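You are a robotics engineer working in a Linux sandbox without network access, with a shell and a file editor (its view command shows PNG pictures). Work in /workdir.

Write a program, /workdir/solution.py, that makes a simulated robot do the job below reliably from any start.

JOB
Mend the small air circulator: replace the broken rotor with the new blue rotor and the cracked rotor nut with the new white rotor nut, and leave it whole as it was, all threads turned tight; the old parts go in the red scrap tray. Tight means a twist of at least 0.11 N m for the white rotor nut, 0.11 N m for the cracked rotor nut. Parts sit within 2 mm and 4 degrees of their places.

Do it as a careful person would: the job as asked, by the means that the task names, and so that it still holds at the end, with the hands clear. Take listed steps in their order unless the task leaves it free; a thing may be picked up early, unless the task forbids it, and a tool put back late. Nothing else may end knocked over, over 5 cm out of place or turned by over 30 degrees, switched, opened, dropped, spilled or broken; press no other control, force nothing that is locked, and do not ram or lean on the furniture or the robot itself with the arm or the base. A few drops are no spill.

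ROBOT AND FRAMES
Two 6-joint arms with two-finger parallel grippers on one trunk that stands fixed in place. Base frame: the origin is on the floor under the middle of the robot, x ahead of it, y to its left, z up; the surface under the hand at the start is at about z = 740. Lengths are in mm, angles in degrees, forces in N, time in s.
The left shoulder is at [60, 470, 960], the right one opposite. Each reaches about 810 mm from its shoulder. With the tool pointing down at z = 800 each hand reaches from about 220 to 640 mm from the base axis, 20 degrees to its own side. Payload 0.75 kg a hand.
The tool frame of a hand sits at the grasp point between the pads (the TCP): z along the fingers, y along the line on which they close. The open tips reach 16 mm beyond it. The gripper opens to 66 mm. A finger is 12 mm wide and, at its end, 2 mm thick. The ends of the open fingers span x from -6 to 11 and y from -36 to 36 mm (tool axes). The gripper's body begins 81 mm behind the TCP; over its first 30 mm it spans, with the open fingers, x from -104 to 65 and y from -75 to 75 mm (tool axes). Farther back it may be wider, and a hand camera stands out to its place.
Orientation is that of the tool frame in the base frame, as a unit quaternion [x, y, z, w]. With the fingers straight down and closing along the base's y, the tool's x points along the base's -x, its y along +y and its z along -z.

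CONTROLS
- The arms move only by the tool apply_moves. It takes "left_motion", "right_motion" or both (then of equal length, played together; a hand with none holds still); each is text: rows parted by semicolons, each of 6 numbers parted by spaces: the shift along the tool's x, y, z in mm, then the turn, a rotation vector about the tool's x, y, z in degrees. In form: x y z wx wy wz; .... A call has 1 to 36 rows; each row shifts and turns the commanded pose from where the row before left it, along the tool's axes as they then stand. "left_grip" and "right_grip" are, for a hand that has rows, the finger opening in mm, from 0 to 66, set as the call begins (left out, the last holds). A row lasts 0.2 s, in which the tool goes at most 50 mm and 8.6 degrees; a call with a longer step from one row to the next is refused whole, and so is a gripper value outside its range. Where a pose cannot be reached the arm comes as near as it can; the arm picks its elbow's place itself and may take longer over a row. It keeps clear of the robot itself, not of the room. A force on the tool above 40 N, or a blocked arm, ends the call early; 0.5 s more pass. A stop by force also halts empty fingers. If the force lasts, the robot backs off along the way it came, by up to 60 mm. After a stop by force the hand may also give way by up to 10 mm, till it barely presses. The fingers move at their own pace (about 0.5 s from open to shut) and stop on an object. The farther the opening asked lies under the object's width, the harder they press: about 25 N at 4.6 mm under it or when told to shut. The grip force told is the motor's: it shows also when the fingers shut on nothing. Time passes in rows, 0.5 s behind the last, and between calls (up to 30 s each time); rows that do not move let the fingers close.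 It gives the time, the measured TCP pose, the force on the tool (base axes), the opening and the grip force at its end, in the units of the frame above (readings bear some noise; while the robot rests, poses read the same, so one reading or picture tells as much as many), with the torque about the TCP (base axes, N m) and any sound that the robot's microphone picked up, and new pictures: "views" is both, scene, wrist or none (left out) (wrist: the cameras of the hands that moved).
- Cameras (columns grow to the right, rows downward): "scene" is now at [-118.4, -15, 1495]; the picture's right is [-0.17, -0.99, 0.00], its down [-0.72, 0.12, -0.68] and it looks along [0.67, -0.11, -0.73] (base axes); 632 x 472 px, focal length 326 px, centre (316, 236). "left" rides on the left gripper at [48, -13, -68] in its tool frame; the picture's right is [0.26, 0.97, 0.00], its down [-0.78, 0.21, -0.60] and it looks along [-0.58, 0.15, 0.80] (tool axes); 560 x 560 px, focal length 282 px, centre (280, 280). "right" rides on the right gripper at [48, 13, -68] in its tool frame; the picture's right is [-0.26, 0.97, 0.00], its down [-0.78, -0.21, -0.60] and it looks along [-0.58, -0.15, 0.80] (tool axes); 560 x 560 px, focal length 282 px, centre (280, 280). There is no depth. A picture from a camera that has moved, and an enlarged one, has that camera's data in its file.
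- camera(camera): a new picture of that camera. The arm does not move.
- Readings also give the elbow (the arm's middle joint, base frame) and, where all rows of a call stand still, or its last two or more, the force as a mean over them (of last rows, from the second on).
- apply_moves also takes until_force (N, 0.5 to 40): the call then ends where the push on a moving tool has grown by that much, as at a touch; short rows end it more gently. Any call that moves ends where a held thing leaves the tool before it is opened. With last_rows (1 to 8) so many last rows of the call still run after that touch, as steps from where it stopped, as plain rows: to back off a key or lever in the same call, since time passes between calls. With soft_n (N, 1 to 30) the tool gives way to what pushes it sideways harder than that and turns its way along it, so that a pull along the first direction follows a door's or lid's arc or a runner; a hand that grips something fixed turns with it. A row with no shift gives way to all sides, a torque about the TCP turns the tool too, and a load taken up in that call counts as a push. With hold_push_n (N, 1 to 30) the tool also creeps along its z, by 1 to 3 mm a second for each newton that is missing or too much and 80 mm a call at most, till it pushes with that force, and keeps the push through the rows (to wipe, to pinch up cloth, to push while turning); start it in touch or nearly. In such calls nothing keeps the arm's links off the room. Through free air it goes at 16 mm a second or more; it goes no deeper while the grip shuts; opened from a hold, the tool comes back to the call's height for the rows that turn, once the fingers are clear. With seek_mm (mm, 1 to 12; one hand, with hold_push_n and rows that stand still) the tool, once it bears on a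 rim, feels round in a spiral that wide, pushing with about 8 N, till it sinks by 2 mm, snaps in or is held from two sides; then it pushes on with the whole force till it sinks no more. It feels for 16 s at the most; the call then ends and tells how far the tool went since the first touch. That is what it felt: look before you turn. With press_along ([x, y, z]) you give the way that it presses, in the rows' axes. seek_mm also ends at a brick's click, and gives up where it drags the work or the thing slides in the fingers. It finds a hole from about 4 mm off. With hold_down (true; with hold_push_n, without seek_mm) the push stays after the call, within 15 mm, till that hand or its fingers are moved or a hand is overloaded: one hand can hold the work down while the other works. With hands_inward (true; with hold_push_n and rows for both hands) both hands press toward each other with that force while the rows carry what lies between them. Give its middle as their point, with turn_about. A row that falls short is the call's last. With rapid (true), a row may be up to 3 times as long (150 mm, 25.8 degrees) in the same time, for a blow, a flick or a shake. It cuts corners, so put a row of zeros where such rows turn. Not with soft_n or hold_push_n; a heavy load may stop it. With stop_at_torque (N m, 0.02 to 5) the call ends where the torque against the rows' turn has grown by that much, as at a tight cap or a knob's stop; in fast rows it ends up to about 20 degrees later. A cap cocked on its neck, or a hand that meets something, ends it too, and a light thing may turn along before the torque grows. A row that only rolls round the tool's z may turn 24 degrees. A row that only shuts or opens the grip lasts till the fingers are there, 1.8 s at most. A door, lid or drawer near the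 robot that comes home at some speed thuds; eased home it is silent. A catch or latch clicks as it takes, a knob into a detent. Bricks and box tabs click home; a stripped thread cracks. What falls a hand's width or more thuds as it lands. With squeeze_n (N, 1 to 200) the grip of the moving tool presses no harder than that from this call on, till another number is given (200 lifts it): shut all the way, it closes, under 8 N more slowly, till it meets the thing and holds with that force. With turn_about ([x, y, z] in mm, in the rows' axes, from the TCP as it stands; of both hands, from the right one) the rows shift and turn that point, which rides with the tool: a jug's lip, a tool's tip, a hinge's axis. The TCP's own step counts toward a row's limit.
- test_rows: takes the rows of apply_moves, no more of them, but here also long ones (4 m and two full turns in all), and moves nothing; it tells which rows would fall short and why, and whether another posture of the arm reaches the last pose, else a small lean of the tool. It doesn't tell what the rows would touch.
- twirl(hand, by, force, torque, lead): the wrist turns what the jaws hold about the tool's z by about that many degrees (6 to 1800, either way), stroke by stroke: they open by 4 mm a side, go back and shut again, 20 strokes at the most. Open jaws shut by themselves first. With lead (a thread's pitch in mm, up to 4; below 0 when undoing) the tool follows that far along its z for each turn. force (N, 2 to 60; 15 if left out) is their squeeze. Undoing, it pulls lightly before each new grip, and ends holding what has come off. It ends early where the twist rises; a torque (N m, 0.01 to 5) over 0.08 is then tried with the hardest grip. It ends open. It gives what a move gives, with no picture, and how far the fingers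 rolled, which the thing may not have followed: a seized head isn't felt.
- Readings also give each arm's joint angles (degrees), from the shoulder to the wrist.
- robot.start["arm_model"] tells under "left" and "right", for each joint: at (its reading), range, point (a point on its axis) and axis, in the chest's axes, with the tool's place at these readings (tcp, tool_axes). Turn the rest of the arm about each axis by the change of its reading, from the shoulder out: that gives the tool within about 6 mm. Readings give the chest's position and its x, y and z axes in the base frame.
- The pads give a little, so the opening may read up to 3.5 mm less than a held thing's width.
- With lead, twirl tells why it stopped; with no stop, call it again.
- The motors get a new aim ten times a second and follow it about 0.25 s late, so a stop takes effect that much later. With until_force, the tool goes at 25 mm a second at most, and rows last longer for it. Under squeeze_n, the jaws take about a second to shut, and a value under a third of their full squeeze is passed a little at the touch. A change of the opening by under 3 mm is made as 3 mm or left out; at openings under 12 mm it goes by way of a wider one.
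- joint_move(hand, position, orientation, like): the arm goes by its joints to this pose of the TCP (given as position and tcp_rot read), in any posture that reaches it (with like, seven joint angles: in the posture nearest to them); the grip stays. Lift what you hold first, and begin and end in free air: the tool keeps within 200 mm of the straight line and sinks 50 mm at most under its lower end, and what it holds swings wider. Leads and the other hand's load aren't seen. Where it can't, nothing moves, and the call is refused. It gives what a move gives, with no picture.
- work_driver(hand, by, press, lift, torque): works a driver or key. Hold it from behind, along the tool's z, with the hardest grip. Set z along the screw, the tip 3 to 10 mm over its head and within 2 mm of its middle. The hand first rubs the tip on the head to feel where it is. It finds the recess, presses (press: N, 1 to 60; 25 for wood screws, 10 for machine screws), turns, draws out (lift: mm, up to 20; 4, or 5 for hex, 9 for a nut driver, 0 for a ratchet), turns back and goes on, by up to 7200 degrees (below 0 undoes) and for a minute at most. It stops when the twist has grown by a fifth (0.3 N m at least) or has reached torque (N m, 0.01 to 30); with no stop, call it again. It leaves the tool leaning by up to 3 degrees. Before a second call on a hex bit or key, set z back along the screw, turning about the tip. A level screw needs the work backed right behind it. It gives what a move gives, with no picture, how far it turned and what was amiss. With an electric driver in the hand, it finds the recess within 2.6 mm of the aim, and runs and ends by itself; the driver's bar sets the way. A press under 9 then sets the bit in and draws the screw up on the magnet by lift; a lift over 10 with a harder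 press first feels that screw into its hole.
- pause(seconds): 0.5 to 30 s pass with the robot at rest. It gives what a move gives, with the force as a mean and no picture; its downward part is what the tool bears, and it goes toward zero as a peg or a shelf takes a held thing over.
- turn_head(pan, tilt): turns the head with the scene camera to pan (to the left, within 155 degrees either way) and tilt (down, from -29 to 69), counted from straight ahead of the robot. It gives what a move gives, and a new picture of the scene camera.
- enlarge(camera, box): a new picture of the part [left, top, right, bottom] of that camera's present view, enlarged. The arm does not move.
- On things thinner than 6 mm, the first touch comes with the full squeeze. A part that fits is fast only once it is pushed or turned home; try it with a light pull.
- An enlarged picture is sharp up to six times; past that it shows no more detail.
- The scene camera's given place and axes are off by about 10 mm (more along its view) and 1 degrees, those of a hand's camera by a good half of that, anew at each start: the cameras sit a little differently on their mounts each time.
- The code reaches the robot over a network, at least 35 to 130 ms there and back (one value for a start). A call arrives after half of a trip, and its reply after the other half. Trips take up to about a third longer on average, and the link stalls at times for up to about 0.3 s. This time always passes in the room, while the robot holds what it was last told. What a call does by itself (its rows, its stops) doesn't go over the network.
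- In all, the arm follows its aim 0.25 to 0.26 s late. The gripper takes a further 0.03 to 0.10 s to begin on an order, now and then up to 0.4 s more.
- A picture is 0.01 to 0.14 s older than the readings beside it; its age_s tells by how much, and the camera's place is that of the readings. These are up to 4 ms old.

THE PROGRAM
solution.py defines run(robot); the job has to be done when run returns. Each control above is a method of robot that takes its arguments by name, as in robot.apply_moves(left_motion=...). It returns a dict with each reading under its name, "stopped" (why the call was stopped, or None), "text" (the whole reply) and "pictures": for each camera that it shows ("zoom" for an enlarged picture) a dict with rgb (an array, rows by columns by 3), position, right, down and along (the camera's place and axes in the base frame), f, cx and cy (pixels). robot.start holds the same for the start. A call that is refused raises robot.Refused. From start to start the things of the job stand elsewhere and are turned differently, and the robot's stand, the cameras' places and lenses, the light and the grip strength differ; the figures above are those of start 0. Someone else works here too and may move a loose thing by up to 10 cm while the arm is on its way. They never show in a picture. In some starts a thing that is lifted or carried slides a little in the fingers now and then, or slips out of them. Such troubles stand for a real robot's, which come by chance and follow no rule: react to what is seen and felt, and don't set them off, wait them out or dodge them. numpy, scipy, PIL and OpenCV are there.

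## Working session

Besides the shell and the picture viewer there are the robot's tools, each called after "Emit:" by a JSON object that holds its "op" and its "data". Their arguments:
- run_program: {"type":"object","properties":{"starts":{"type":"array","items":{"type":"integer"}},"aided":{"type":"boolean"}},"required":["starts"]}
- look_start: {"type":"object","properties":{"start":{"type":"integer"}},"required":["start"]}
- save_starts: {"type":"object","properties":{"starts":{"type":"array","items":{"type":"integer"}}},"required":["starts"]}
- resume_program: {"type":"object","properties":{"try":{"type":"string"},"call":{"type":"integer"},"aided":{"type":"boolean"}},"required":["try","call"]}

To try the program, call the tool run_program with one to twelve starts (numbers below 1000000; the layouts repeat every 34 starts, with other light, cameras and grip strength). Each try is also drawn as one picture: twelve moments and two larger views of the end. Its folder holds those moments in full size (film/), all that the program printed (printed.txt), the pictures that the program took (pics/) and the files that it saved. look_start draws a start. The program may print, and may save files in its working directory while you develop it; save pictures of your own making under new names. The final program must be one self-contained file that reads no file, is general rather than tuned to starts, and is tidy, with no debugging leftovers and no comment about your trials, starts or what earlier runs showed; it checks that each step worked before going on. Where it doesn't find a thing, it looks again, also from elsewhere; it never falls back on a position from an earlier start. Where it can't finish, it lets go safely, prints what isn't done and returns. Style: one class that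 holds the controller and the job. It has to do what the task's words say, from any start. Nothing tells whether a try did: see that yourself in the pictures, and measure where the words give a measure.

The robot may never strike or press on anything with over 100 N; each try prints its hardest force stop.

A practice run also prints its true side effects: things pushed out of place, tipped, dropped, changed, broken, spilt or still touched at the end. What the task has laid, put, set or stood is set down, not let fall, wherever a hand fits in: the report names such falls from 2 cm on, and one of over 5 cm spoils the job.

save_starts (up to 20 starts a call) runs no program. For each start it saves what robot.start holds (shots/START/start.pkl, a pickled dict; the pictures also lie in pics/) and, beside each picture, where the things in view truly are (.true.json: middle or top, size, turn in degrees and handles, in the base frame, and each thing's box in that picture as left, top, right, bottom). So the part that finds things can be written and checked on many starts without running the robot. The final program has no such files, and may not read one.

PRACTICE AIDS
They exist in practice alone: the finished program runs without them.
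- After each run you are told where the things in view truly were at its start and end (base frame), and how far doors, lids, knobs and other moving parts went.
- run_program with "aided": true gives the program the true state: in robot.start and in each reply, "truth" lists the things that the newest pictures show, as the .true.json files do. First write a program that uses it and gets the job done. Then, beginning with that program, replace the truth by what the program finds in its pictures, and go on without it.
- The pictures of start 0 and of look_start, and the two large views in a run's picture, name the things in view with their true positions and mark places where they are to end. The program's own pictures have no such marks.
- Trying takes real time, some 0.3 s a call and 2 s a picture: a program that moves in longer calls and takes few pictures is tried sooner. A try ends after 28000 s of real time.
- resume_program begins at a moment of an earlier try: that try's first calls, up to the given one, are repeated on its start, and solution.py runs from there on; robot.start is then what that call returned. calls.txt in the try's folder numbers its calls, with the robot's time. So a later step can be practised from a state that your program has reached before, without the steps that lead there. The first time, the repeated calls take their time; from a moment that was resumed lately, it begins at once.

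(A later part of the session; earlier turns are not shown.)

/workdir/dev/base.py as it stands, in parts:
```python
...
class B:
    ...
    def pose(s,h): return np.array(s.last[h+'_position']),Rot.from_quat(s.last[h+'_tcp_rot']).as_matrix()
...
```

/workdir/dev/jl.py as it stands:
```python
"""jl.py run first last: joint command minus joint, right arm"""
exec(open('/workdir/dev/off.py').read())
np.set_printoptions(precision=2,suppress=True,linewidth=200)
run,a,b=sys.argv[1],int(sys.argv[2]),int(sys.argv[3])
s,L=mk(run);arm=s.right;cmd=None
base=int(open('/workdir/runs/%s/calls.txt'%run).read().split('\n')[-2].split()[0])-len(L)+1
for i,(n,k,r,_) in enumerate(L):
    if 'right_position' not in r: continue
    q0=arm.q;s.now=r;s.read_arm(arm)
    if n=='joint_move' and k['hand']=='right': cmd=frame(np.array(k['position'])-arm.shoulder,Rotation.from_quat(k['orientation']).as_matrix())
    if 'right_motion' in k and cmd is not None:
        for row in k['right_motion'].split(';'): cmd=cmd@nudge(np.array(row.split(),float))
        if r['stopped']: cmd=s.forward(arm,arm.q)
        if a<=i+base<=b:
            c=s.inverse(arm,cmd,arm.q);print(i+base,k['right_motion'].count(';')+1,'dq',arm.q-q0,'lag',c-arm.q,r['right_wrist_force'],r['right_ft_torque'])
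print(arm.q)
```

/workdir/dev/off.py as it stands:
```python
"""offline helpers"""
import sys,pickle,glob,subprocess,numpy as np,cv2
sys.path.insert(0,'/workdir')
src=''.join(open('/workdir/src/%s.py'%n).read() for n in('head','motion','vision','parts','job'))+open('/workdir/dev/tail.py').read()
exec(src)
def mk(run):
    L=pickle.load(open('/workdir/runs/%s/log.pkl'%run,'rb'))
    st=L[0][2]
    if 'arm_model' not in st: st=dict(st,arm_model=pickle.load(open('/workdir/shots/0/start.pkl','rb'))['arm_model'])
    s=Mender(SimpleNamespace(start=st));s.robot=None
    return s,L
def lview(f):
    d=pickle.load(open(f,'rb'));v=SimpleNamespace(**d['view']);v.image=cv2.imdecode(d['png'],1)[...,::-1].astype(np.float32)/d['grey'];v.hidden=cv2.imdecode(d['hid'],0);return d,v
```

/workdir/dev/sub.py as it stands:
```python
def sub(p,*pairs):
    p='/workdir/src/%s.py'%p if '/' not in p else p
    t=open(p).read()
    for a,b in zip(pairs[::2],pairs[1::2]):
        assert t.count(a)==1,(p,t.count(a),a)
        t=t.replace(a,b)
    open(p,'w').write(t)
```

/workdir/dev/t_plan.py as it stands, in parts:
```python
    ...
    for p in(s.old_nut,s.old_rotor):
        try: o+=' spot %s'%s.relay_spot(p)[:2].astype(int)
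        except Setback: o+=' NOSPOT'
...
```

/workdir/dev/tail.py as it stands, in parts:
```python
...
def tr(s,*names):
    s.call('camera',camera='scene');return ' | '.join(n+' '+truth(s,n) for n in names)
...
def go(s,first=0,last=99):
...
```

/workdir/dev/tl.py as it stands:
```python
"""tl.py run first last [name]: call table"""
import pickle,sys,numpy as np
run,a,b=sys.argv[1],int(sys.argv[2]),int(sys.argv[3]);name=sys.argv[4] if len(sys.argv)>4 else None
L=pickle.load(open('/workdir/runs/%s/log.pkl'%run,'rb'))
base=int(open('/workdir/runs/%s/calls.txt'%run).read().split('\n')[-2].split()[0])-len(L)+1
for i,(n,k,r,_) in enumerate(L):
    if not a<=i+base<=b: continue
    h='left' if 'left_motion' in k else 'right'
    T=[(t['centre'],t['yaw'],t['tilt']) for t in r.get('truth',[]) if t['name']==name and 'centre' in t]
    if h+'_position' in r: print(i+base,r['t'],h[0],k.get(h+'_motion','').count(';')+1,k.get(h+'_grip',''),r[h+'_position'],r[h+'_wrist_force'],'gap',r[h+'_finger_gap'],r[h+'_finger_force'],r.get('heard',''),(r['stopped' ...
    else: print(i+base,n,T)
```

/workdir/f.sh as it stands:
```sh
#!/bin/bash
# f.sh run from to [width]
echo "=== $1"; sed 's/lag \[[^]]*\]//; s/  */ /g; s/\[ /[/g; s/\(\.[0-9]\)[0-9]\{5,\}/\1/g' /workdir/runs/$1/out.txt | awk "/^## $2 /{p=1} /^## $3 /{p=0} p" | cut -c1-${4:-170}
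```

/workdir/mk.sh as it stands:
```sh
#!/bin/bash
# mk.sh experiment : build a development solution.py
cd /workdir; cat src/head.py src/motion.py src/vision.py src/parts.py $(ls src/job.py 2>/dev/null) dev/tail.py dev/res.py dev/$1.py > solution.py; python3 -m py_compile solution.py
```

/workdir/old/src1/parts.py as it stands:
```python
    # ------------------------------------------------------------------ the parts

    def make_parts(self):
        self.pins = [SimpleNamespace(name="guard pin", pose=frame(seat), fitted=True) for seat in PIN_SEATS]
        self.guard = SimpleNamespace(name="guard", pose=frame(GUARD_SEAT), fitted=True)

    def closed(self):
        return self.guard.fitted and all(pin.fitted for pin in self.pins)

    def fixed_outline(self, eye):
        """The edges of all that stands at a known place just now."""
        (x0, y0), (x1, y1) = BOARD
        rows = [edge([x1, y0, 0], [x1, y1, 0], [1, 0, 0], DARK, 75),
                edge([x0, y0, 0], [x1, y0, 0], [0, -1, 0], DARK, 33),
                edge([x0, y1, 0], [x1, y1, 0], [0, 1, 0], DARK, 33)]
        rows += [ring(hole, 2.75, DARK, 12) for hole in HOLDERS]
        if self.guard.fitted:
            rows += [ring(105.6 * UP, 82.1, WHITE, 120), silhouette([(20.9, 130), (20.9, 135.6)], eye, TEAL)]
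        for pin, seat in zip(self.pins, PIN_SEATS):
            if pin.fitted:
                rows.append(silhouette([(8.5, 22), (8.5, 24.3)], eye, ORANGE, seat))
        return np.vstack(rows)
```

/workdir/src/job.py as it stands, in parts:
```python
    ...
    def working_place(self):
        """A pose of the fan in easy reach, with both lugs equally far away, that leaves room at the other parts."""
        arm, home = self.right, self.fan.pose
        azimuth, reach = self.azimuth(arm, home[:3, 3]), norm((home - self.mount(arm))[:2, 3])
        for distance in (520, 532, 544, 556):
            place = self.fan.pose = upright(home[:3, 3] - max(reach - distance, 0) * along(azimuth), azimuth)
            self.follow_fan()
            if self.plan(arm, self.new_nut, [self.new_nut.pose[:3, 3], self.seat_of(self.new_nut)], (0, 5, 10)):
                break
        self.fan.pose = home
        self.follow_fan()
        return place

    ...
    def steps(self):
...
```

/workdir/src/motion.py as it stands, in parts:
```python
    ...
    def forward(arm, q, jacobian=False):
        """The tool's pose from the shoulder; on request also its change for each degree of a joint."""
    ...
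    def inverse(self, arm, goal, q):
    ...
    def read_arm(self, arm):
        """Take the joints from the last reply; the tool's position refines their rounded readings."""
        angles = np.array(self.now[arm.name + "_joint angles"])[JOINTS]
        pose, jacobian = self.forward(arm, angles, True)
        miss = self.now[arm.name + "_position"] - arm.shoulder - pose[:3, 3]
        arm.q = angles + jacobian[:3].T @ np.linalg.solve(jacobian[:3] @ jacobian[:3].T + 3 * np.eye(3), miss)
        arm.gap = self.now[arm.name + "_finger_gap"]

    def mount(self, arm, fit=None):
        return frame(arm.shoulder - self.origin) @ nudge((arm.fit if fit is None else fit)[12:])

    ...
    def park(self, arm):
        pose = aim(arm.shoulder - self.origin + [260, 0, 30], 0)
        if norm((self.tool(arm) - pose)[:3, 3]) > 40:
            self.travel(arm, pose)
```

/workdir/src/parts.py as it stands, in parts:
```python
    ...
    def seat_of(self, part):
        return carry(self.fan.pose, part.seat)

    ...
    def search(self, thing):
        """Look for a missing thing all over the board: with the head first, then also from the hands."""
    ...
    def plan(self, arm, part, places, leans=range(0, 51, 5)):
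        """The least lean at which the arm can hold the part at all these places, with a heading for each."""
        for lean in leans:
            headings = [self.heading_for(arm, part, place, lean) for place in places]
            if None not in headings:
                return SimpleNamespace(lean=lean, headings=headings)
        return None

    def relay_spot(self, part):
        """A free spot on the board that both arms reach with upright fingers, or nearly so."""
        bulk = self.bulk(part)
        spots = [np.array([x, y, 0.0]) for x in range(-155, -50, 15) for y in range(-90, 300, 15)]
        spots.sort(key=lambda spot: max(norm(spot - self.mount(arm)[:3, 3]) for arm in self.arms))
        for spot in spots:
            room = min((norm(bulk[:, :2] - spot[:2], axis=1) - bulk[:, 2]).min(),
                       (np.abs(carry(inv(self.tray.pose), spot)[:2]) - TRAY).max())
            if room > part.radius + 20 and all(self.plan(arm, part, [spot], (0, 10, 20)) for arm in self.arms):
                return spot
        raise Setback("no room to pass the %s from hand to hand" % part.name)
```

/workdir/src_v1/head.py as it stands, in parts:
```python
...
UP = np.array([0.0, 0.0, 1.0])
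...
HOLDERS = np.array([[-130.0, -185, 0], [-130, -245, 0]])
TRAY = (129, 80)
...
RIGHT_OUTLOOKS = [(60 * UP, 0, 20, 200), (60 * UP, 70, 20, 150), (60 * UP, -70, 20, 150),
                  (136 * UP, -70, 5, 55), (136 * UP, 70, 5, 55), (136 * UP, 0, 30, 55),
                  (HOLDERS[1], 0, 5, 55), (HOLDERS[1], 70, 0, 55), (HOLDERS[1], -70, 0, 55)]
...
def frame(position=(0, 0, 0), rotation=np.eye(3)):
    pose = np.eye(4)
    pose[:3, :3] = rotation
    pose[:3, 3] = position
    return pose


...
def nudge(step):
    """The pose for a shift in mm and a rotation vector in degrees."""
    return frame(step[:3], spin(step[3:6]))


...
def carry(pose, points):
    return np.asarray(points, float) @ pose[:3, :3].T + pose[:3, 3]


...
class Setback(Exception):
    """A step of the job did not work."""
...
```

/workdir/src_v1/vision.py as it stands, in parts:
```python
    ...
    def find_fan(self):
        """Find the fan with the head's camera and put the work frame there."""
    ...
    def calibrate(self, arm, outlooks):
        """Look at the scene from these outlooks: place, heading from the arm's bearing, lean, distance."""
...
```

```bash
cd /workdir && python3 - <<'EOF'
exec(open('/workdir/dev/sub.py').read())
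sub('job','''            if self.plan(arm, self.new_nut, [self.new_nut.pose[:3, 3], self.seat_of(self.new_nut)], (0, 5, 10)):
                break
''','''            if (self.plan(arm, self.new_nut, [self.new_nut.pose[:3, 3], self.seat_of(self.new_nut)], (0, 5, 10))
                    and all(self.plan(arm, self.pins[0], [holder + UP], [0]) for holder in HOLDERS)):
                break
''')
t=open('src/parts.py').read()
i=t.index('    def relay_spot')
t=t[:i]+'''    def relay_spot(self, part):
        """A free spot on the board that both arms reach, with the fingers as upright as may be."""
        bulk = self.bulk(part)
        spots = [np.array([x, y, 0.0]) for x in range(-160, -50, 10) for y in range(-100, 300, 10)]
        spots.sort(key=lambda spot: max(norm(spot - self.mount(arm)[:3, 3]) for arm in self.arms))
        for margin, leans in ((20, (0, 10)), (20, (20,)), (10, (0, 10, 20, 30, 40))):
            for spot in spots:
                room = min((norm(bulk[:, :2] - spot[:2], axis=1) - bulk[:, 2]).min(),
                           (np.abs(carry(inv(self.tray.pose), spot)[:2]) - TRAY).max())
                if room > part.radius + margin and all(self.plan(arm, part, [spot], leans) for arm in self.arms):
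                    return spot
        raise Setback("no room to pass the %s from hand to hand" % part.name)
'''
open('src/parts.py','w').write(t)
sub('/workdir/dev/t_plan.py',"try: o+=' spot %s'%s.relay_spot(p)[:2].astype(int)","try: sp=s.relay_spot(p);o+=' spot %s %s'%(sp[:2].astype(int),[L(s.plan(a,p,[sp])) for a in s.arms])")
EOF
time python3 dev/t_plan.py | grep -E "^(0|4|7|8|17|20|21|26|30|31|33) "
cat > dev/w3.py <<'EOF'
def main(s):
    s.park(s.left);s.park(s.right);s.find_fan();s.calibrate(s.right,RIGHT_OUTLOOKS);print();s.park(s.right)
    for t in (s.new_nut,s.new_rotor,s.tray): s.search(t)
    S=s.steps();S=[S[k] for k in (1,2,3,4,11,12,13,14)]
    s.steps=lambda:S
    go(s);print(tr(s,'guard pin','guard','fan'))
EOF
./mk.sh w3
```

```text
0 R472 drag0 pins [0, 0] g 0 sw0 spot [-160 230] [0, 0] spot [-160 190] [0, 0] | direct 10 h0 | direct 0 h105
4 R516 drag0 pins [0, 0] g 0 sw0 spot [-160 230] [0, 0] spot [-160 190] [5, 0] | relay [None, 25] | direct 0 h-15
7 R556 drag41 pins [0, 0] g 0 sw0 spot [-160  30] [5, 5] spot [-160 110] [0, 10] | relay [0, None] | direct 0 h-15
8 R520 drag9 pins [0, 0] g 0 sw0 spot [-160 130] [0, 0] spot [-160  90] [0, 0] | relay [15, 30] | direct 0 h15
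17 R541 drag0 pins [0, 0] g 0 sw0 spot [-160 180] [0, 0] spot [-160 180] [0, 0] | relay [35, 35] | direct 0 h90
20 R556 drag6 pins [0, 0] g 0 sw0 spot [-160  80] [0, 0] spot [-160  90] [0, 0] | relay [0, 40] | direct 5 h-30
21 R459 drag0 pins [0, 0] g 0 sw0 spot [-160 180] [0, 0] spot [-160 180] [0, 0] | direct 10 h0 | direct 0 h0
26 R556 drag41 pins [0, 0] g 0 sw0 spot [-160  30] [5, 5] spot [-160 110] [0, 10] | relay [0, None] | direct 0 h-120
30 R556 drag28 pins [0, 0] g 0 sw0 spot [-160 180] [5, 0] spot [-160 180] [5, 5] | relay [35, 35] | direct 5 h90
31 R532 drag37 pins [0, 0] g 0 sw0 spot [-160 130] [0, 0] spot [-160 130] [0, 0] | relay [10, 30] | direct 0 h0
33 R556 drag41 pins [0, 0] g 0 sw0 spot [-160  80] [0, 0] spot [-160 130] [0, 15] | relay [0, None] | direct 10 h-45
real	0m8.979s
user	0m9.003s
sys	0m0.077s
```

Emit:
{"op": "run_program", "data": {"starts": [7,9,20,30,2,8], "aided": true}}

```text
start 7: the program ran to its end; ended at 817 s after 731 calls; force stops 0; side effects: none; picture: runs/053_start7/film.png
truly, at the start (base frame, mm): blue rotor middle [520.0, 139.0, 763.0], turned -90.0 degrees; front guard middle [470.0, -35.0, 864.0], turned -90.0 degrees; white rotor nut middle [310.0, -227.0, 758.0], turned 81.0 degrees; guard pin middle [470.0, 57.0, 854.0], turned -90.0 degrees; guard pin middle [470.0, -127.0, 854.0], turned -90.0 degrees; broken rotor middle [463.0, -38.0, 835.0], turned -90.0 degrees; cracked rotor nut middle [470.0, -35.0, 858.0], turned -90.0 degrees; red scrap tray top [450.0, 319.0, 753.0], turned -90.0 degrees; small fan body middle [470.0, -35.0, 804.0], turned -90.0 degrees; fan parts board middle [450.0, 30.0, 750.0], turned -90.0 degrees; red scrap tray middle [450.0, 319.0, 760.0], turned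 -90.0 degrees
truly, at the end (base frame, mm): blue rotor middle [521.0, 139.0, 763.0], turned -90.0 degrees; front guard middle [437.0, -15.0, 864.0], turned -87.0 degrees; white rotor nut middle [311.0, -227.0, 758.0], turned 81.0 degrees; guard pin middle [433.0, 78.0, 854.0], turned -94.0 degrees; guard pin middle [442.0, -106.0, 854.0], turned -98.0 degrees; broken rotor middle [430.0, -18.0, 835.0], turned -89.0 degrees; red scrap tray top [451.0, 319.0, 753.0], turned -90.0 degrees; small fan body middle [437.0, -14.0, 804.0], turned -87.0 degrees; fan parts board middle [451.0, 30.0, 750.0], turned -90.0 degrees; red scrap tray middle [451.0, 319.0, 760.0], turned -90.0 degrees; small air circulator leaflet middle [767.0, -82.0, 873.0], turned -81.0 degrees

start 9: the program ran to its end; ended at 515 s after 465 calls; force stops 0; side effects: none; picture: runs/053_start9/film.png
truly, at the start (base frame, mm): blue rotor middle [470.0, -11.0, 763.0], turned -90.0 degrees; front guard middle [420.0, -185.0, 864.0], turned -90.0 degrees; white rotor nut middle [427.0, -346.0, 758.0], turned 66.0 degrees; guard pin middle [420.0, -93.0, 854.0], turned -90.0 degrees; guard pin middle [420.0, -277.0, 854.0], turned -90.0 degrees; broken rotor middle [413.0, -188.0, 835.0], turned -90.0 degrees; red scrap tray top [400.0, 169.0, 753.0], turned -90.0 degrees; small fan body middle [420.0, -185.0, 804.0], turned -90.0 degrees; fan parts board middle [400.0, -120.0, 750.0], turned -90.0 degrees; red scrap tray middle [400.0, 169.0, 760.0], turned -90.0 degrees; small air circulator leaflet middle [708.0, -196.0, 873.0], turned -97.0 degrees
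truly, at the end (base frame, mm): blue rotor middle [470.0, -11.0, 763.0], turned -90.0 degrees; front guard middle [420.0, -183.0, 864.0], turned -88.0 degrees; white rotor nut middle [427.0, -346.0, 758.0], turned 66.0 degrees; guard pin middle [416.0, -91.0, 854.0], turned -103.0 degrees; guard pin middle [423.0, -275.0, 854.0], turned -82.0 degrees; broken rotor middle [413.0, -187.0, 835.0], turned -91.0 degrees; red scrap tray top [400.0, 169.0, 753.0], turned -90.0 degrees; small fan body middle [420.0, -183.0, 804.0], turned -88.0 degrees; red scrap tray middle [400.0, 169.0, 760.0], turned -90.0 degrees; fan parts board middle [400.0, -120.0, 750.0], turned -90.0 degrees

start 20: the program ran to its end; ended at 662 s after 582 calls; force stops 0; side effects: none; picture: runs/053_start20/film.png
truly, at the start (base frame, mm): blue rotor middle [499.0, 98.0, 763.0], turned -90.0 degrees; front guard middle [470.0, -85.0, 864.0], turned -90.0 degrees; white rotor nut middle [335.0, -107.0, 758.0], turned -148.0 degrees; guard pin middle [470.0, 7.0, 854.0], turned -90.0 degrees; guard pin middle [470.0, -177.0, 854.0], turned -90.0 degrees; broken rotor middle [463.0, -88.0, 835.0], turned -90.0 degrees; red scrap tray top [450.0, 269.0, 753.0], turned -90.0 degrees; small fan body middle [470.0, -85.0, 804.0], turned -90.0 degrees; fan parts board middle [450.0, -20.0, 750.0], turned -90.0 degrees; red scrap tray middle [450.0, 269.0, 760.0], turned -90.0 degrees
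truly, at the end (base frame, mm): blue rotor middle [499.0, 98.0, 763.0], turned -90.0 degrees; front guard middle [466.0, -82.0, 864.0], turned -86.0 degrees; white rotor nut middle [335.0, -107.0, 758.0], turned -148.0 degrees; guard pin middle [459.0, 10.0, 854.0], turned -96.0 degrees; guard pin middle [472.0, -174.0, 854.0], turned -97.0 degrees; broken rotor middle [458.0, -85.0, 835.0], turned -89.0 degrees; red scrap tray top [450.0, 269.0, 753.0], turned -90.0 degrees; red scrap tray middle [450.0, 269.0, 760.0], turned -90.0 degrees

start 30: the program ran to its end; ended at 353 s after 304 calls; force stops 0; side effects: none; picture: runs/053_start30/film.png
truly, at the start (base frame, mm): blue rotor middle [568.0, -2.0, 763.0], turned -4.0 degrees; front guard middle [570.0, -185.0, 864.0], turned -90.0 degrees; white rotor nut middle [586.0, -320.0, 758.0], turned 122.0 degrees; guard pin middle [570.0, -277.0, 854.0], turned -90.0 degrees; broken rotor middle [563.0, -188.0, 835.0], turned -90.0 degrees; cracked rotor nut middle [570.0, -185.0, 858.0], turned -90.0 degrees; red scrap tray top [550.0, 169.0, 753.0], turned -90.0 degrees; small fan body middle [570.0, -185.0, 804.0], turned -90.0 degrees; fan parts board middle [550.0, -120.0, 750.0], turned -90.0 degrees; red scrap tray middle [550.0, 169.0, 760.0], turned -90.0 degrees
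truly, at the end (base frame, mm): blue rotor middle [568.0, -2.0, 763.0], turned -4.0 degrees; front guard middle [534.0, -171.0, 864.0], turned -59.0 degrees; white rotor nut middle [586.0, -320.0, 758.0], turned 122.0 degrees; guard pin middle [487.0, -92.0, 854.0], turned -59.0 degrees; guard pin middle [582.0, -250.0, 854.0], turned -59.0 degrees; broken rotor middle [530.0, -178.0, 835.0], turned -56.0 degrees; cracked rotor nut middle [534.0, -171.0, 858.0], turned -59.0 degrees; red scrap tray top [550.0, 169.0, 753.0], turned -90.0 degrees; small fan body middle [534.0, -171.0, 804.0], turned -59.0 degrees; fan parts board middle [550.0, -120.0, 750.0], turned -90.0 degrees; small air circulator leaflet middle [851.0, -75.0, 873.0], turned -90.0 degrees; red scrap tray middle [550.0, 169.0, 760.0], turned -90.0 degrees

start 2: the program ran to its end; ended at 445 s after 381 calls; force stops 0; side effects: none; picture: runs/053_start2/film.png
truly, at the start (base frame, mm): blue rotor middle [520.0, -11.0, 763.0], turned -90.0 degrees; front guard middle [470.0, -185.0, 864.0], turned -90.0 degrees; white rotor nut middle [290.0, -371.0, 758.0], turned 149.0 degrees; guard pin middle [470.0, -93.0, 854.0], turned -90.0 degrees; guard pin middle [470.0, -277.0, 854.0], turned -90.0 degrees; broken rotor middle [463.0, -188.0, 835.0], turned -90.0 degrees; cracked rotor nut middle [470.0, -185.0, 858.0], turned -90.0 degrees; red scrap tray top [450.0, 169.0, 753.0], turned -90.0 degrees; red scrap tray middle [450.0, 169.0, 760.0], turned -90.0 degrees; small fan body middle [470.0, -185.0, 804.0], turned -90.0 degrees; fan parts board middle [450.0, -120.0, 750.0], turned -90.0 degrees; small air circulator leaflet middle [743.0, -48.0, 873.0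], turned -94.0 degrees
truly, at the end (base frame, mm): blue rotor middle [520.0, -11.0, 763.0], turned -90.0 degrees; front guard middle [468.0, -183.0, 864.0], turned -88.0 degrees; white rotor nut middle [290.0, -371.0, 758.0], turned 149.0 degrees; guard pin middle [466.0, -91.0, 854.0], turned -97.0 degrees; guard pin middle [471.0, -274.0, 854.0], turned -82.0 degrees; broken rotor middle [461.0, -186.0, 835.0], turned -90.0 degrees; red scrap tray top [450.0, 169.0, 753.0], turned -90.0 degrees; small fan body middle [469.0, -182.0, 804.0], turned -88.0 degrees; red scrap tray middle [450.0, 169.0, 760.0], turned -90.0 degrees; fan parts board middle [450.0, -120.0, 750.0], turned -90.0 degrees

start 8: the program ran to its end; ended at 154 s after 98 calls; force stops 0; side effects: none; picture: runs/053_start8/film.png
truly, at the start (base frame, mm): blue rotor middle [520.0, 39.0, 763.0], turned -90.0 degrees; front guard middle [470.0, -135.0, 864.0], turned -90.0 degrees; white rotor nut middle [382.0, 6.0, 758.0], turned 24.0 degrees; guard pin middle [470.0, -227.0, 854.0], turned -90.0 degrees; broken rotor middle [463.0, -138.0, 835.0], turned -90.0 degrees; cracked rotor nut middle [470.0, -135.0, 858.0], turned -90.0 degrees; red scrap tray top [450.0, 219.0, 753.0], turned -90.0 degrees; red scrap tray middle [450.0, 219.0, 760.0], turned -90.0 degrees; fan parts board middle [450.0, -70.0, 750.0], turned -90.0 degrees; small fan body middle [470.0, -135.0, 804.0], turned -90.0 degrees
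truly, at the end (base frame, mm): blue rotor middle [520.0, 39.0, 763.0], turned -90.0 degrees; front guard middle [472.0, -148.0, 864.0], turned -104.0 degrees; white rotor nut middle [382.0, 6.0, 758.0], turned 24.0 degrees; guard pin middle [494.0, -59.0, 854.0], turned -104.0 degrees; guard pin middle [449.0, -238.0, 854.0], turned -104.0 degrees; broken rotor middle [464.0, -150.0, 835.0], turned -104.0 degrees; cracked rotor nut middle [472.0, -148.0, 858.0], turned -104.0 degrees; red scrap tray top [450.0, 219.0, 753.0], turned -90.0 degrees; small fan body middle [472.0, -148.0, 804.0], turned -104.0 degrees; small air circulator leaflet middle [731.0, -146.0, 873.0], turned -91.0 degrees; fan parts board middle [450.0, -70.0, 750.0], turned -90.0 degrees; red scrap tray middle [450.0, 219.0, 760.0], turned -90.0 degrees
```

```bash
cd /workdir && for r in 8 30; do ./f.sh 053_start$r 0 1 150 | head -40; done; grep -c . runs/053*/out.txt; grep -h "While\|GAVE\|STOP\|Error" runs/053*/out.txt | sort | uniq -c
```

```text
=== 053_start8
## 0 drawing the fan into easy reach
 49 loc fan h106 s0.99 o0 [-0.2 -0.1 0.2] y0.0 t0.1 T [0, 0, 0] y0 t0
 49 loc fan h106 s0.99 o0 [-0.2 -0.1 0.2] y0.0 t0.1 T [0, 0, 0] y0 t0
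 49 approach right guard hd 19 lean 0
 52 loc fan h87 s0.99 o0 [0.1 0.1 -0.2] y0.1 t0.0 T [0, 0, 0] y0 t0
 53 loc guard h37 s0.97 o0 [0.1 0.2 94. ] y0.1 t0.0 T [0, 0, 94] y0 t0
 shut 56 pt [-2. -0.9 132. ] F [-6.5 -6. -0.6] Mz 0.00 gap 40.7
 tw 57 39 p0.0 [-12.6 -20.9 38.3] Mz -0.03 j6 -0.08 
 STOP 58 apply_moves stopped in row 1 (right hand): the held thing left the tool; the commanded pose is now the measured one
 63 loc fan h78 s0.92 o1 [-0.7 -0.4 0.7] y38.4 t0.1 T [-1, -2, 0] y-2 t0
 63 loc fan h79 s0.77 o1 [-0.8 -0.3 0.7] y50.9 t0.1 T [-1, -2, 0] y-2 t0
 63 approach right guard hd 45 lean 0
 66 loc fan h59 s0.61 o0 [-1.3 -0.9 -0.5] y50.9 t0.0 T [-1, -2, 0] y-2 t0
 67 loc guard h38 s0.97 o0 [-1.4 -1. 93.9] y50.9 t0.0 T [-1, -1, 94] y-2 t0
 shut 71 pt [-1.1 -0.6 132.3] F [1. 1.4 0. ] Mz 0.04 gap 40.7
 tw 72 -12 p0.0 [-4. -15.2 41.6] Mz 0.19 j6 0.75 
 78 loc fan h68 s0.75 o0 [1.7 -12.2 -0.3] y38.6 t0.0 T [2, -13, 0] y-14 t0
 78 loc fan h67 s0.73 o0 [1.7 -12.2 -0.3] y36.4 t0.0 T [2, -13, 0] y-14 t0
 78 approach right guard hd 38 lean 0
 81 NOLOC fan h54 s0.53 o0 [1.7 -12.3 -0.2] y36.4 t0.0 T [2, -13, 0] y-14 t0
 SETBACK 81 []
While drawing the fan into easy reach: the fan isn't seen where it should be.
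 84 loc fan h54 s0.56 o0 [1.8 -12.7 -0.2] y36.4 t0.1 T [2, -13, 0] y-14 t0
 84 loc fan h55 s0.59 o0 [1.8 -12.7 -0.2] y33.4 t0.0 T [2, -13, 0] y-14 t0
== dump s01 call 84 t 142.3
=== 053_start30
## 0 drawing the fan into easy reach
 49 loc fan h106 s0.99 o0 [0.2 0.1 -0.1] y-0.0 t0.1 T [0, 0, 0] y0 t0
 49 loc fan h106 s0.99 o0 [0.2 0.1 -0.1] y-0.0 t0.1 T [0, 0, 0] y0 t0
 49 approach right guard hd 14 lean 12
 52 loc fan h87 s0.93 o0 [-0.2 -0.3 -0.1] y0.0 t0.0 T [0, 0, 0] y0 t0
 53 loc guard h35 s1.00 o0 [-0.2 -0.1 93.5] y0.0 t0.0 T [0, 0, 94] y0 t0
 shut 58 pt [-0.7 -0.3 132.5] F [0.7 1.4 1.1] Mz 0.02 gap 40.3
 tw 59 28 p0.0 [-35.9 1.9 45.6] Mz -0.11 j6 -0.63 
 65 loc fan h98 s0.99 o1 [-25.6 17.8 0.2] y29.9 t0.2 T [-26, 18, 0] y30 t0
 65 loc fan h98 s0.99 o1 [-25.6 17.8 0.2] y29.9 t0.2 T [-26, 18, 0] y30 t0
 65 approach right guard hd 29 lean 8
 68 loc fan h98 s0.99 o2 [-25.7 18.2 0. ] y29.8 t0.4 T [-26, 18, 0] y30 t0
 69 loc guard h36 s1.00 o0 [-25.6 17.2 93.8] y29.8 t0.0 T [-25, 18, 94] y30 t0
 shut 72 pt [-26.7 16.8 131.9] F [-2.7 -1.5 0.1] Mz -0.06 gap 40.7
 tw 73 -2 p0.0 [-14.1 -12. 44.4] Mz -0.16 j6 -0.34 
 79 loc fan h99 s0.98 o0 [-26.3 17.9 -0. ] y30.2 t0.1 T [-26, 18, 0] y30 t0
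 79 loc fan h99 s0.98 o1 [-26.3 17.9 -0.1] y30.2 t0.1 T [-26, 18, 0] y30 t0
 79 approach right guard hd 29 lean 8
 82 loc fan h99 s0.98 o1 [-25.8 18.1 -0.1] y30.1 t0.3 T [-26, 18, 0] y30 t0
 83 loc guard h36 s1.00 o0 [-25.6 17.7 93.8] y30.1 t0.0 T [-26, 18, 94] y30 t0
 shut 86 pt [-26.4 17.8 132.4] F [6.6 3.6 1.7] Mz 0.01 gap 40.7
 tw 87 -2 p0.0 [-12.8 -12.1 45. ] Mz -0.07 j6 -0.47 
 93 loc fan h98 s0.93 o1 [-26.8 16.8 -0.2] y29.3 t0.2 T [-26, 17, 0] y29 t0
 93 loc fan h98 s0.93 o1 [-26.8 16.8 -0.2] y29.3 t0.2 T [-26, 17, 0] y29 t0
 93 approach right guard hd 29 lean 8
 96 loc fan h97 s0.97 o2 [-26.9 16.8 0. ] y29.5 t0.5 T [-26, 17, 0] y29 t0
 97 loc guard h36 s1.00 o0 [-26.3 16.5 94. ] y29.5 t0.0 T [-26, 16, 94] y29 t0
 shut 103 pt [-25.8 16.4 134.4] F [-5.2 -2.5 0.4] Mz 0.15 gap 40.3
 tw 104 -1 p0.0 [-9. -8.8 44.9] Mz -0.19 j6 -0.26 
 SETBACK 106 []
While drawing the fan into easy reach: the fan doesn't slide to its place.
 112 loc fan h105 s0.97 o0 [-27.8 17. -0. ] y29.8 t0.2 T [-27, 17, 0] y30 t0
 112 loc fan h104 s0.96 o1 [-27.7 17. -0. ] y29.8 t0.2 T [-27, 17, 0] y30 t0
 112 approach right guard hd 30 lean 8
 115 loc fan h99 s0.97 o1 [-27.7 16.9 -0. ] y30.0 t0.3 T [-27, 17, 0] y30 t0
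 116 loc guard h36 s1.00 o0 [-27.6 17.2 93.7] y30.0 t0.0 T [-27, 17, 94] y30 t0
 shut 120 pt [-26.4 18. 134.1] F [-0.5 -1.2 0.5] Mz 0.01 gap 40.7
 tw 121 1 p0.0 [-9.5 -6.4 45.3] Mz -0.11 j6 -0.58 
 127 loc fan h120 s0.98 o0 [-27.3 17.3 -0.1] y30.5 t0.2 T [-27, 17, 0] y30 t0
runs/053_start2/out.txt:123
runs/053_start20/out.txt:205
runs/053_start30/out.txt:128
runs/053_start7/out.txt:264
runs/053_start8/out.txt:49
runs/053_start9/out.txt:174
      1   STOP 58 apply_moves stopped in row 1 (right hand): the held thing left the tool; the commanded pose is now the measured one
      3 GAVE UP
      7 While drawing the fan into easy reach: the fan doesn't slide to its place.
      1 While drawing the fan into easy reach: the fan isn't seen where it should be.
      4 While drawing the first guard pin: the fan isn't seen where it should be.
      1 While drawing the first guard pin: the fingers didn't close on the guard pin.
      1 While drawing the first guard pin: the guard pin doesn't come loose.
      4 While putting the fan back in its place: the fan doesn't slide to its place.
```

```bash
cd /workdir && python3 dev/tl.py 051_start9 119 125 'small fan body'; python3 dev/tl.py 051_start0 88 94 'small fan body';python3 dev/tl.py 051_start14 88 93 'small fan body'; python3 dev/tl.py 053_start8 55 59 'small fan body'; for r in 9 2; do ./f.sh 053_start$r 0 1 150 | head -14; done
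```

```text
119 136.7 r 1  [422.0, -181.4, 891.3] [-1.2, 0.0, -0.7] gap 55.1 0.1   [([421.0, -186.0, 804.0], -90.0, 0)]
120 137.6 r 1 0.0 [421.5, -180.5, 891.5] [-1.7, -0.4, -0.6] gap 40.7 33.1   [([421.0, -186.0, 804.0], -90.0, 0)]
121 139.0 r 4  [418.2, -183.4, 899.3] [0.2, 0.3, -13.5] gap 40.7 32.7   [([415.0, -191.0, 811.0], -90.0, 2)]
122 camera [([415.0, -191.0, 811.0], -90.0, 2)]
123 140.6 r 5  [416.0, -185.7, 918.8] [1.0, 0.5, -14.1] gap 40.7 33.0   [([410.0, -195.0, 831.0], -90.0, 4)]
124 145.2 r 20  [396.6, -607.4, 929.3] [-5.9, 2.8, -11.8] gap 40.7 33.2   [([394.0, -602.0, 841.0], -90.0, 2)]
125 147.0 r 8  [394.2, -605.3, 881.9] [-2.9, 2.1, 4.8] gap 40.7 32.7  stopped in row 6 (right hand): the force on the to [([392.0, -601.0, 795.0], -90.0, 0)]
88 111.2 r 1  [471.7, -236.0, 892.0] [1.8, 0.7, -0.5] gap 55.1 0.0   [([470.0, -235.0, 804.0], -91.0, 0)]
89 112.8 r 1 0.0 [471.5, -236.0, 892.3] [2.6, 0.6, 0.3] gap 40.8 24.9   [([470.0, -235.0, 804.0], -90.0, 0)]
90 114.2 r 4  [469.0, -234.7, 911.0] [-0.4, -0.6, -2.7] gap 40.8 25.1 pop  [([469.0, -236.0, 804.0], -91.0, 0)]
91 camera [([469.0, -236.0, 804.0], -91.0, 0)]
92 115.8 r 4  [467.7, -235.4, 933.5] [0.1, -0.2, -4.0] gap 40.8 24.9   [([469.0, -236.0, 804.0], -91.0, 0)]
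93 120.4 r 20  [450.0, -653.1, 937.3] [-4.8, 3.0, -1.0] gap 40.6 24.6   [([469.0, -236.0, 804.0], -91.0, 0)]
94 122.7 r 8  [450.3, -653.7, 818.8] [1.4, 0.5, 1.4] gap 40.6 24.6   [([469.0, -236.0, 804.0], -91.0, 0)]
88 110.8 r 1  [422.8, -236.0, 891.5] [0.0, 0.6, -0.7] gap 55.1 0.0   [([420.0, -236.0, 804.0], -90.0, 0)]
89 112.4 r 1 0.0 [422.6, -235.8, 891.6] [-0.8, 0.7, 0.8] gap 40.6 32.9   [([420.0, -236.0, 804.0], -90.0, 0)]
90 113.8 r 4  [421.1, -237.5, 912.2] [-0.3, 0.1, -3.8] gap 40.6 32.7   [([420.0, -236.0, 804.0], -90.0, 0)]
91 camera [([420.0, -236.0, 804.0], -90.0, 0)]
92 115.3 r 4  [419.3, -238.5, 935.8] [0.0, 0.4, -4.2] gap 40.6 32.6   [([420.0, -236.0, 804.0], -90.0, 0)]
93 120.0 r 20  [401.5, -656.8, 939.3] [-4.6, 3.5, -1.3] gap 40.6 32.8   [([420.0, -236.0, 804.0], -90.0, 0)]
55 110.8 r 1  [472.7, -140.0, 892.1] [-5.5, -4.8, -1.3] gap 55.0 0.0   [([470.0, -135.0, 804.0], -90.0, 0)]
56 112.3 r 1 0.0 [472.5, -139.8, 892.2] [-6.5, -6.0, -0.6] gap 40.7 33.5   [([470.0, -135.0, 804.0], -90.0, 0)]
57 116.0 r 12  [461.3, -158.8, 892.6] [2.5, -1.6, 3.7] gap 17.4 14.3   [([469.0, -136.0, 804.0], -91.0, 0)]
58 117.0 r 1  [461.6, -162.1, 894.3] [-3.1, -2.5, -0.8] gap 0.0 25.8  stopped in row 1 (right hand): the held thing left [([469.0, -137.0, 804.0], -92.0, 0)]
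59 118.1 r 1 54.7 [460.9, -161.7, 894.0] [-1.2, -0.9, 0.0] gap 55.0 0.1   [([469.0, -137.0, 804.0], -92.0, 0)]
=== 053_start9
## 0 drawing the fan into easy reach
 49 loc fan h83 s1.00 o0 [-0.2 0.6 -0.1] y-0.0 t0.1 T [0, 0, 0] y0 t0
 49 loc fan h83 s1.00 o0 [-0.2 0.6 -0.1] y-0.0 t0.1 T [0, 0, 0] y0 t0
 49 approach right guard hd 20 lean 0
 52 loc fan h77 s0.99 o0 [0.1 0.1 -0.2] y0.0 t0.0 T [0, 0, 0] y0 t0
 53 loc guard h40 s0.95 o0 [0.1 0.1 93.8] y0.0 t0.0 T [0, 0, 94] y0 t0
 shut 56 pt [0.1 0.4 132.1] F [-1.3 -0.2 0.4] Mz -0.06 gap 40.7
 tw 57 39 p0.0 [0.6 -0.6 38.2] Mz -0.47 j6 -1.02 
 63 loc fan h51 s0.67 o0 [0.4 -1.3 -0.1] y38.0 t0.0 T [1, -2, 0] y27 t0
 63 loc fan h75 s1.00 o1 [0.5 -1.5 -0. ] y27.3 t0.2 T [1, -2, 0] y27 t0
 63 approach right guard hd 33 lean 0
 66 loc fan h80 s1.00 o1 [0.9 -1.5 0.3] y27.2 t0.2 T [1, -2, 0] y27 t0
 67 loc guard h42 s1.00 o0 [0.5 -1.5 94. ] y27.2 t0.0 T [0, -2, 94] y28 t0
=== 053_start2
## 0 drawing the fan into easy reach
 49 loc fan h103 s1.00 o0 [-0.2 -0.3 -0.2] y0.0 t0.1 T [0, 0, 0] y0 t0
 49 loc fan h103 s1.00 o0 [-0.2 -0.3 -0.2] y0.0 t0.1 T [0, 0, 0] y0 t0
 49 approach right guard hd 17 lean 0
 52 loc fan h83 s1.00 o0 [-0.1 -0.2 -0.2] y0.0 t0.0 T [0, 0, 0] y0 t0
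 53 loc guard h38 s0.95 o0 [-0.1 -0.2 93.8] y0.0 t0.0 T [0, 0, 94] y0 t0
 shut 56 pt [0.2 -0.6 132.2] F [-2.4 -1.4 0. ] Mz -0.05 gap 40.4
 tw 57 35 p0.0 [1.1 -0.7 38.1] Mz -0.81 j6 -1.97 
 63 loc fan h86 s0.98 o6 [0.3 -1.7 -0.4] y29.1 t0.1 T [0, -2, 0] y29 t0
 63 loc fan h86 s0.98 o1 [0.3 -1.7 -0.4] y29.1 t0.1 T [0, -2, 0] y29 t0
== dump s01 call 63 t 114.2
```

```bash
cd /workdir && cat > dev/tau.py <<'EOF'
exec(open('/workdir/dev/off.py').read())
np.set_printoptions(precision=2,suppress=True,linewidth=200)
def data(run):
    s,L=mk(run);arm=s.right;cmd=None;R=[]
    for i,(n,k,r,_) in enumerate(L):
        if 'right_position' not in r: continue
        q0=arm.q;s.now=r;s.read_arm(arm)
        if n=='joint_move' and k['hand']=='right': cmd=frame(np.array(k['position'])-arm.shoulder,Rotation.from_quat(k['orientation']).as_matrix())
        if 'right_motion' in k and cmd is not None:
            for row in k['right_motion'].split(';'): cmd=cmd@nudge(np.array(row.split(),float))
            if r['stopped']: cmd=None;continue
            c=s.inverse(arm,cmd,arm.q);P,J=s.forward(arm,arm.q,True)
            tau=-(np.degrees(J[:3]).T@r['right_wrist_force']+J[3:].T@r['right_ft_torque']*1000)
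            R.append(np.r_[i,c-arm.q,tau,arm.q-q0,norm(P[:2,3]),P[2,3],arm.q])
    return np.array(R)
if __name__=='__main__':
  for run in sys.argv[1:]:
    R=data(run);print(run,len(R))
    for j in range(6):
        lag,tau=R[:,1+j],R[:,7+j]
        A=np.c_[lag,np.ones(len(R)),(R[:,19]-450)/100];c=np.linalg.lstsq(A,tau,rcond=None)[0]
        sag=lag-tau/c[0];d=np.diff(sag)[abs(R[1:,13:19]).max(1)<1]
        mv=R[:,13+j];up=(mv>0.1)&(abs(R[:,13:19]).max(1)<1);dn=(mv<-0.1)&(abs(R[:,13:19]).max(1)<1)
        print(j,'k %.0f sag %.2f/%.3f res %.2f step-noise %.3f'%(c[0],-c[1]/c[0],-c[2]/c[0],np.std(tau-A@c)/c[0],1.05*np.median(abs(d))),'fric up',np.percentile(tau[up]/c[0],[15,50,85]) if up.any() else '','dn',np.percentile(tau[dn]/c[0],[15,50,85]) if dn.any() else '')
EOF
python3 dev/tau.py 053_start7 053_start9 053_start20
```

```text
053_start7 581
0 k 1185 sag -0.02/0.026 res 0.27 step-noise 0.236 fric up [-0.53 -0.05  0.3 ] dn [-0.33 -0.21 -0.  ]
1 k 1279 sag -1.00/-0.244 res 0.97 step-noise 0.498 fric up [-0.5   0.25  0.83] dn [-0.87 -0.47  0.37]
2 k 1979 sag -0.41/-0.061 res 0.58 step-noise 0.427 fric up [-0.39  0.42  1.09] dn [-1.04 -0.55  0.23]
3 k 942 sag 0.02/0.009 res 0.18 step-noise 0.115 fric up [-0.12 -0.03  0.12] dn [-0.1   0.01  0.1 ]
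4 k 915 sag 0.05/0.085 res 1.06 step-noise 0.519 fric up [-1.57 -0.41  0.42] dn [-0.67 -0.17  0.7 ]
5 k 126 sag -0.06/0.057 res 0.32 step-noise 0.221 fric up [-0.3   0.25  0.41] dn [-0.53 -0.06  0.24]
053_start9 352
0 k 436 sag -0.02/0.003 res 0.56 step-noise 0.511 fric up [-0.26  0.03  0.42] dn [-0.57 -0.19  0.32]
1 k 1736 sag -0.95/-0.199 res 0.54 step-noise 0.252 fric up [-0.09  0.13  0.5 ] dn [-0.88 -0.7  -0.54]
2 k 2166 sag -0.50/-0.084 res 0.32 step-noise 0.239 fric up [-0.24 -0.02 -0.  ] dn [-0.51 -0.27  0.5 ]
3 k 159 sag 0.12/-0.037 res 0.75 step-noise 0.652 fric up [-0.59 -0.25  0.33] dn [-0.88 -0.04  0.63]
4 k 392 sag 0.54/0.169 res 1.48 step-noise 0.707 fric up [-2.33 -0.25  0.72] dn [-2.03 -0.77  0.08]
5 k 224 sag 0.08/0.045 res 0.33 step-noise 0.178 fric up [-0.15  0.09  0.26] dn [-0.26 -0.12  0.09]
053_start20 478
0 k 635 sag 0.01/-0.003 res 0.49 step-noise 0.445 fric up [-0.93 -0.07  0.36] dn [-0.32  0.21  0.63]
1 k 1385 sag -0.90/-0.248 res 1.09 step-noise 0.548 fric up [-0.73 -0.13  0.65] dn [-0.85 -0.05  0.63]
2 k 1669 sag -0.45/-0.083 res 0.87 step-noise 0.666 fric up [-0.45  0.57  1.55] dn [-1.49 -0.97  0.36]
3 k 234 sag 0.04/-0.044 res 0.52 step-noise 0.481 fric up [-0.31  0.16  0.55] dn [-0.34  0.15  0.5 ]
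4 k 1366 sag 0.10/0.111 res 0.80 step-noise 0.362 fric up [-1.42 -0.66  0.36] dn [-0.75 -0.09  0.52]
5 k 248 sag -0.01/-0.014 res 0.25 step-noise 0.125 fric up [-0.34  0.27  0.45] dn [-0.32 -0.02  0.14]
```

```bash
cd /workdir && python3 dev/jl.py 053_start8 50 58; python3 dev/jl.py 053_start30 113 122;  python3 dev/jl.py 053_start9 54 58
```

```text
51 5 dq [  0.04   0.07  -0.52  -0.12   0.44 -19.5 ] lag [ 0.09 -1.13 -0.82 -0.03 -0.03 -0.33] [-4.4, -4.4, -1.9] [0.01, -0.06, -0.02]
54 5 dq [ 0.    1.08  4.7   0.   -5.79 -0.1 ] lag [-0.24 -0.52  0.13  0.17 -0.28 -0.22] [0.5, 1.4, 1.8] [-0.02, 0.07, -0.1]
55 1 dq [-0.    0.1  -0.11 -0.    0.49 -0.  ] lag [ 0.   -1.2  -0.27  0.17 -0.49 -0.21] [-5.5, -4.8, -1.3] [0.07, -0.02, 0.05]
56 1 dq [-0.01 -0.01  0.    0.1   0.01 -0.1 ] lag [ 0.01 -1.19 -0.27  0.07 -0.5  -0.11] [-6.5, -6.0, -0.6] [-0.03, -0.06, 0.0]
57 12 dq [ -0.56  -4.68   8.4   -0.78  -3.51 -38.7 ] lag [ 0.92 -0.89 -0.48  0.65 -0.05 -0.08] [2.5, -1.6, 3.7] [0.36, -0.06, -0.03]
58 1 dq [-0.26 -0.16 -0.03 -0.12  0.61 -0.1 ] lag [0. 0. 0. 0. 0. 0.] [-3.1, -2.5, -0.8] [0.01, -0.02, 0.05]
[28.64 39.81 58.78 -2.69 84.18 -5.4 ]
114 4 dq [  0.41  -5.43  10.89   0.1  -12.65   0.5 ] lag [ 0.28 -2.3   0.03  0.04 -0.46  0.09] [8.9, 4.5, 0.1] [-0.05, 0.04, 0.03]
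117 4 dq [-0.12 -0.24  5.83 -0.01 -6.55 -0.5 ] lag [-0.24 -0.36 -0.82 -0.15  0.17  0.08] [1.2, 1.3, 1.4] [-0.01, 0.07, -0.07]
118 1 dq [ 0.01 -0.04  0.16  0.   -0.72  0.  ] lag [ 0.06 -1.09 -0.98 -0.16  0.06  0.08] [4.4, 2.9, 0.6] [0.02, 0.09, -0.04]
119 1 dq [-0.01  0.    0.   -0.   -0.1   0.  ] lag [ 0.06 -1.09 -1.53 -0.15  0.15  0.08] [-1.0, -0.5, -1.0] [0.02, 0.06, 0.0]
120 1 dq [-0.01  0.01 -0.05 -0.   -0.06 -0.  ] lag [ 0.07 -1.11 -1.48 -0.15  0.22  0.08] [-0.5, -1.2, 0.5] [0.0, 0.11, 0.01]
121 7 dq [-0.17 -4.61  7.57  0.31 -4.33 -0.7 ] lag [-0.42 -1.55  0.34 -0.01  0.45 -0.58] [11.1, 8.0, 1.5] [0.16, -0.06, -0.11]
122 1 dq [-0.02 -0.04  0.11  0.09 -0.31 -0.1 ] lag [ 0.08 -1.06 -1.64 -0.11  0.41  0.1 ] [-2.3, -2.2, -6.0] [0.16, -0.1, -0.03]
[30.01 37.45 58.28  4.31 81.31  3.  ]
54 5 dq [-0.21  2.22  3.66  0.19 -5.84 -0.3 ] lag [-0.19 -0.34 -0.16 -0.08  0.07 -0.25] [0.3, 0.9, 1.6] [-0.08, 0.04, -0.05]
55 1 dq [ 0.   -0.01  0.02  0.   -0.08 -0.2 ] lag [-0.   -0.93 -0.68 -0.08  0.14 -0.05] [-1.1, -0.5, -0.1] [0.02, 0.01, -0.05]
56 1 dq [-0.    0.03 -0.06  0.    0.12 -0.  ] lag [ 0.   -0.96 -0.62 -0.08  0.03 -0.05] [-1.3, -0.2, 0.4] [0.18, -0.01, -0.06]
57 12 dq [ -0.1   -0.01   0.01   0.2    0.01 -38.2 ] lag [ 0.4  -1.02 -0.05 -0.34 -0.15 -1.02] [1.1, 0.9, 0.0] [0.05, -0.07, -0.47]
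58 1 dq [-0.01 -0.04  0.07 -0.1  -0.    0.  ] lag [ 0.01 -0.9  -0.73 -0.23  0.01  0.  ] [-3.3, -2.2, -0.1] [0.17, 0.21, -0.02]
[  7.21 -17.   121.04  -2.19  73.02   7.4 ]
```

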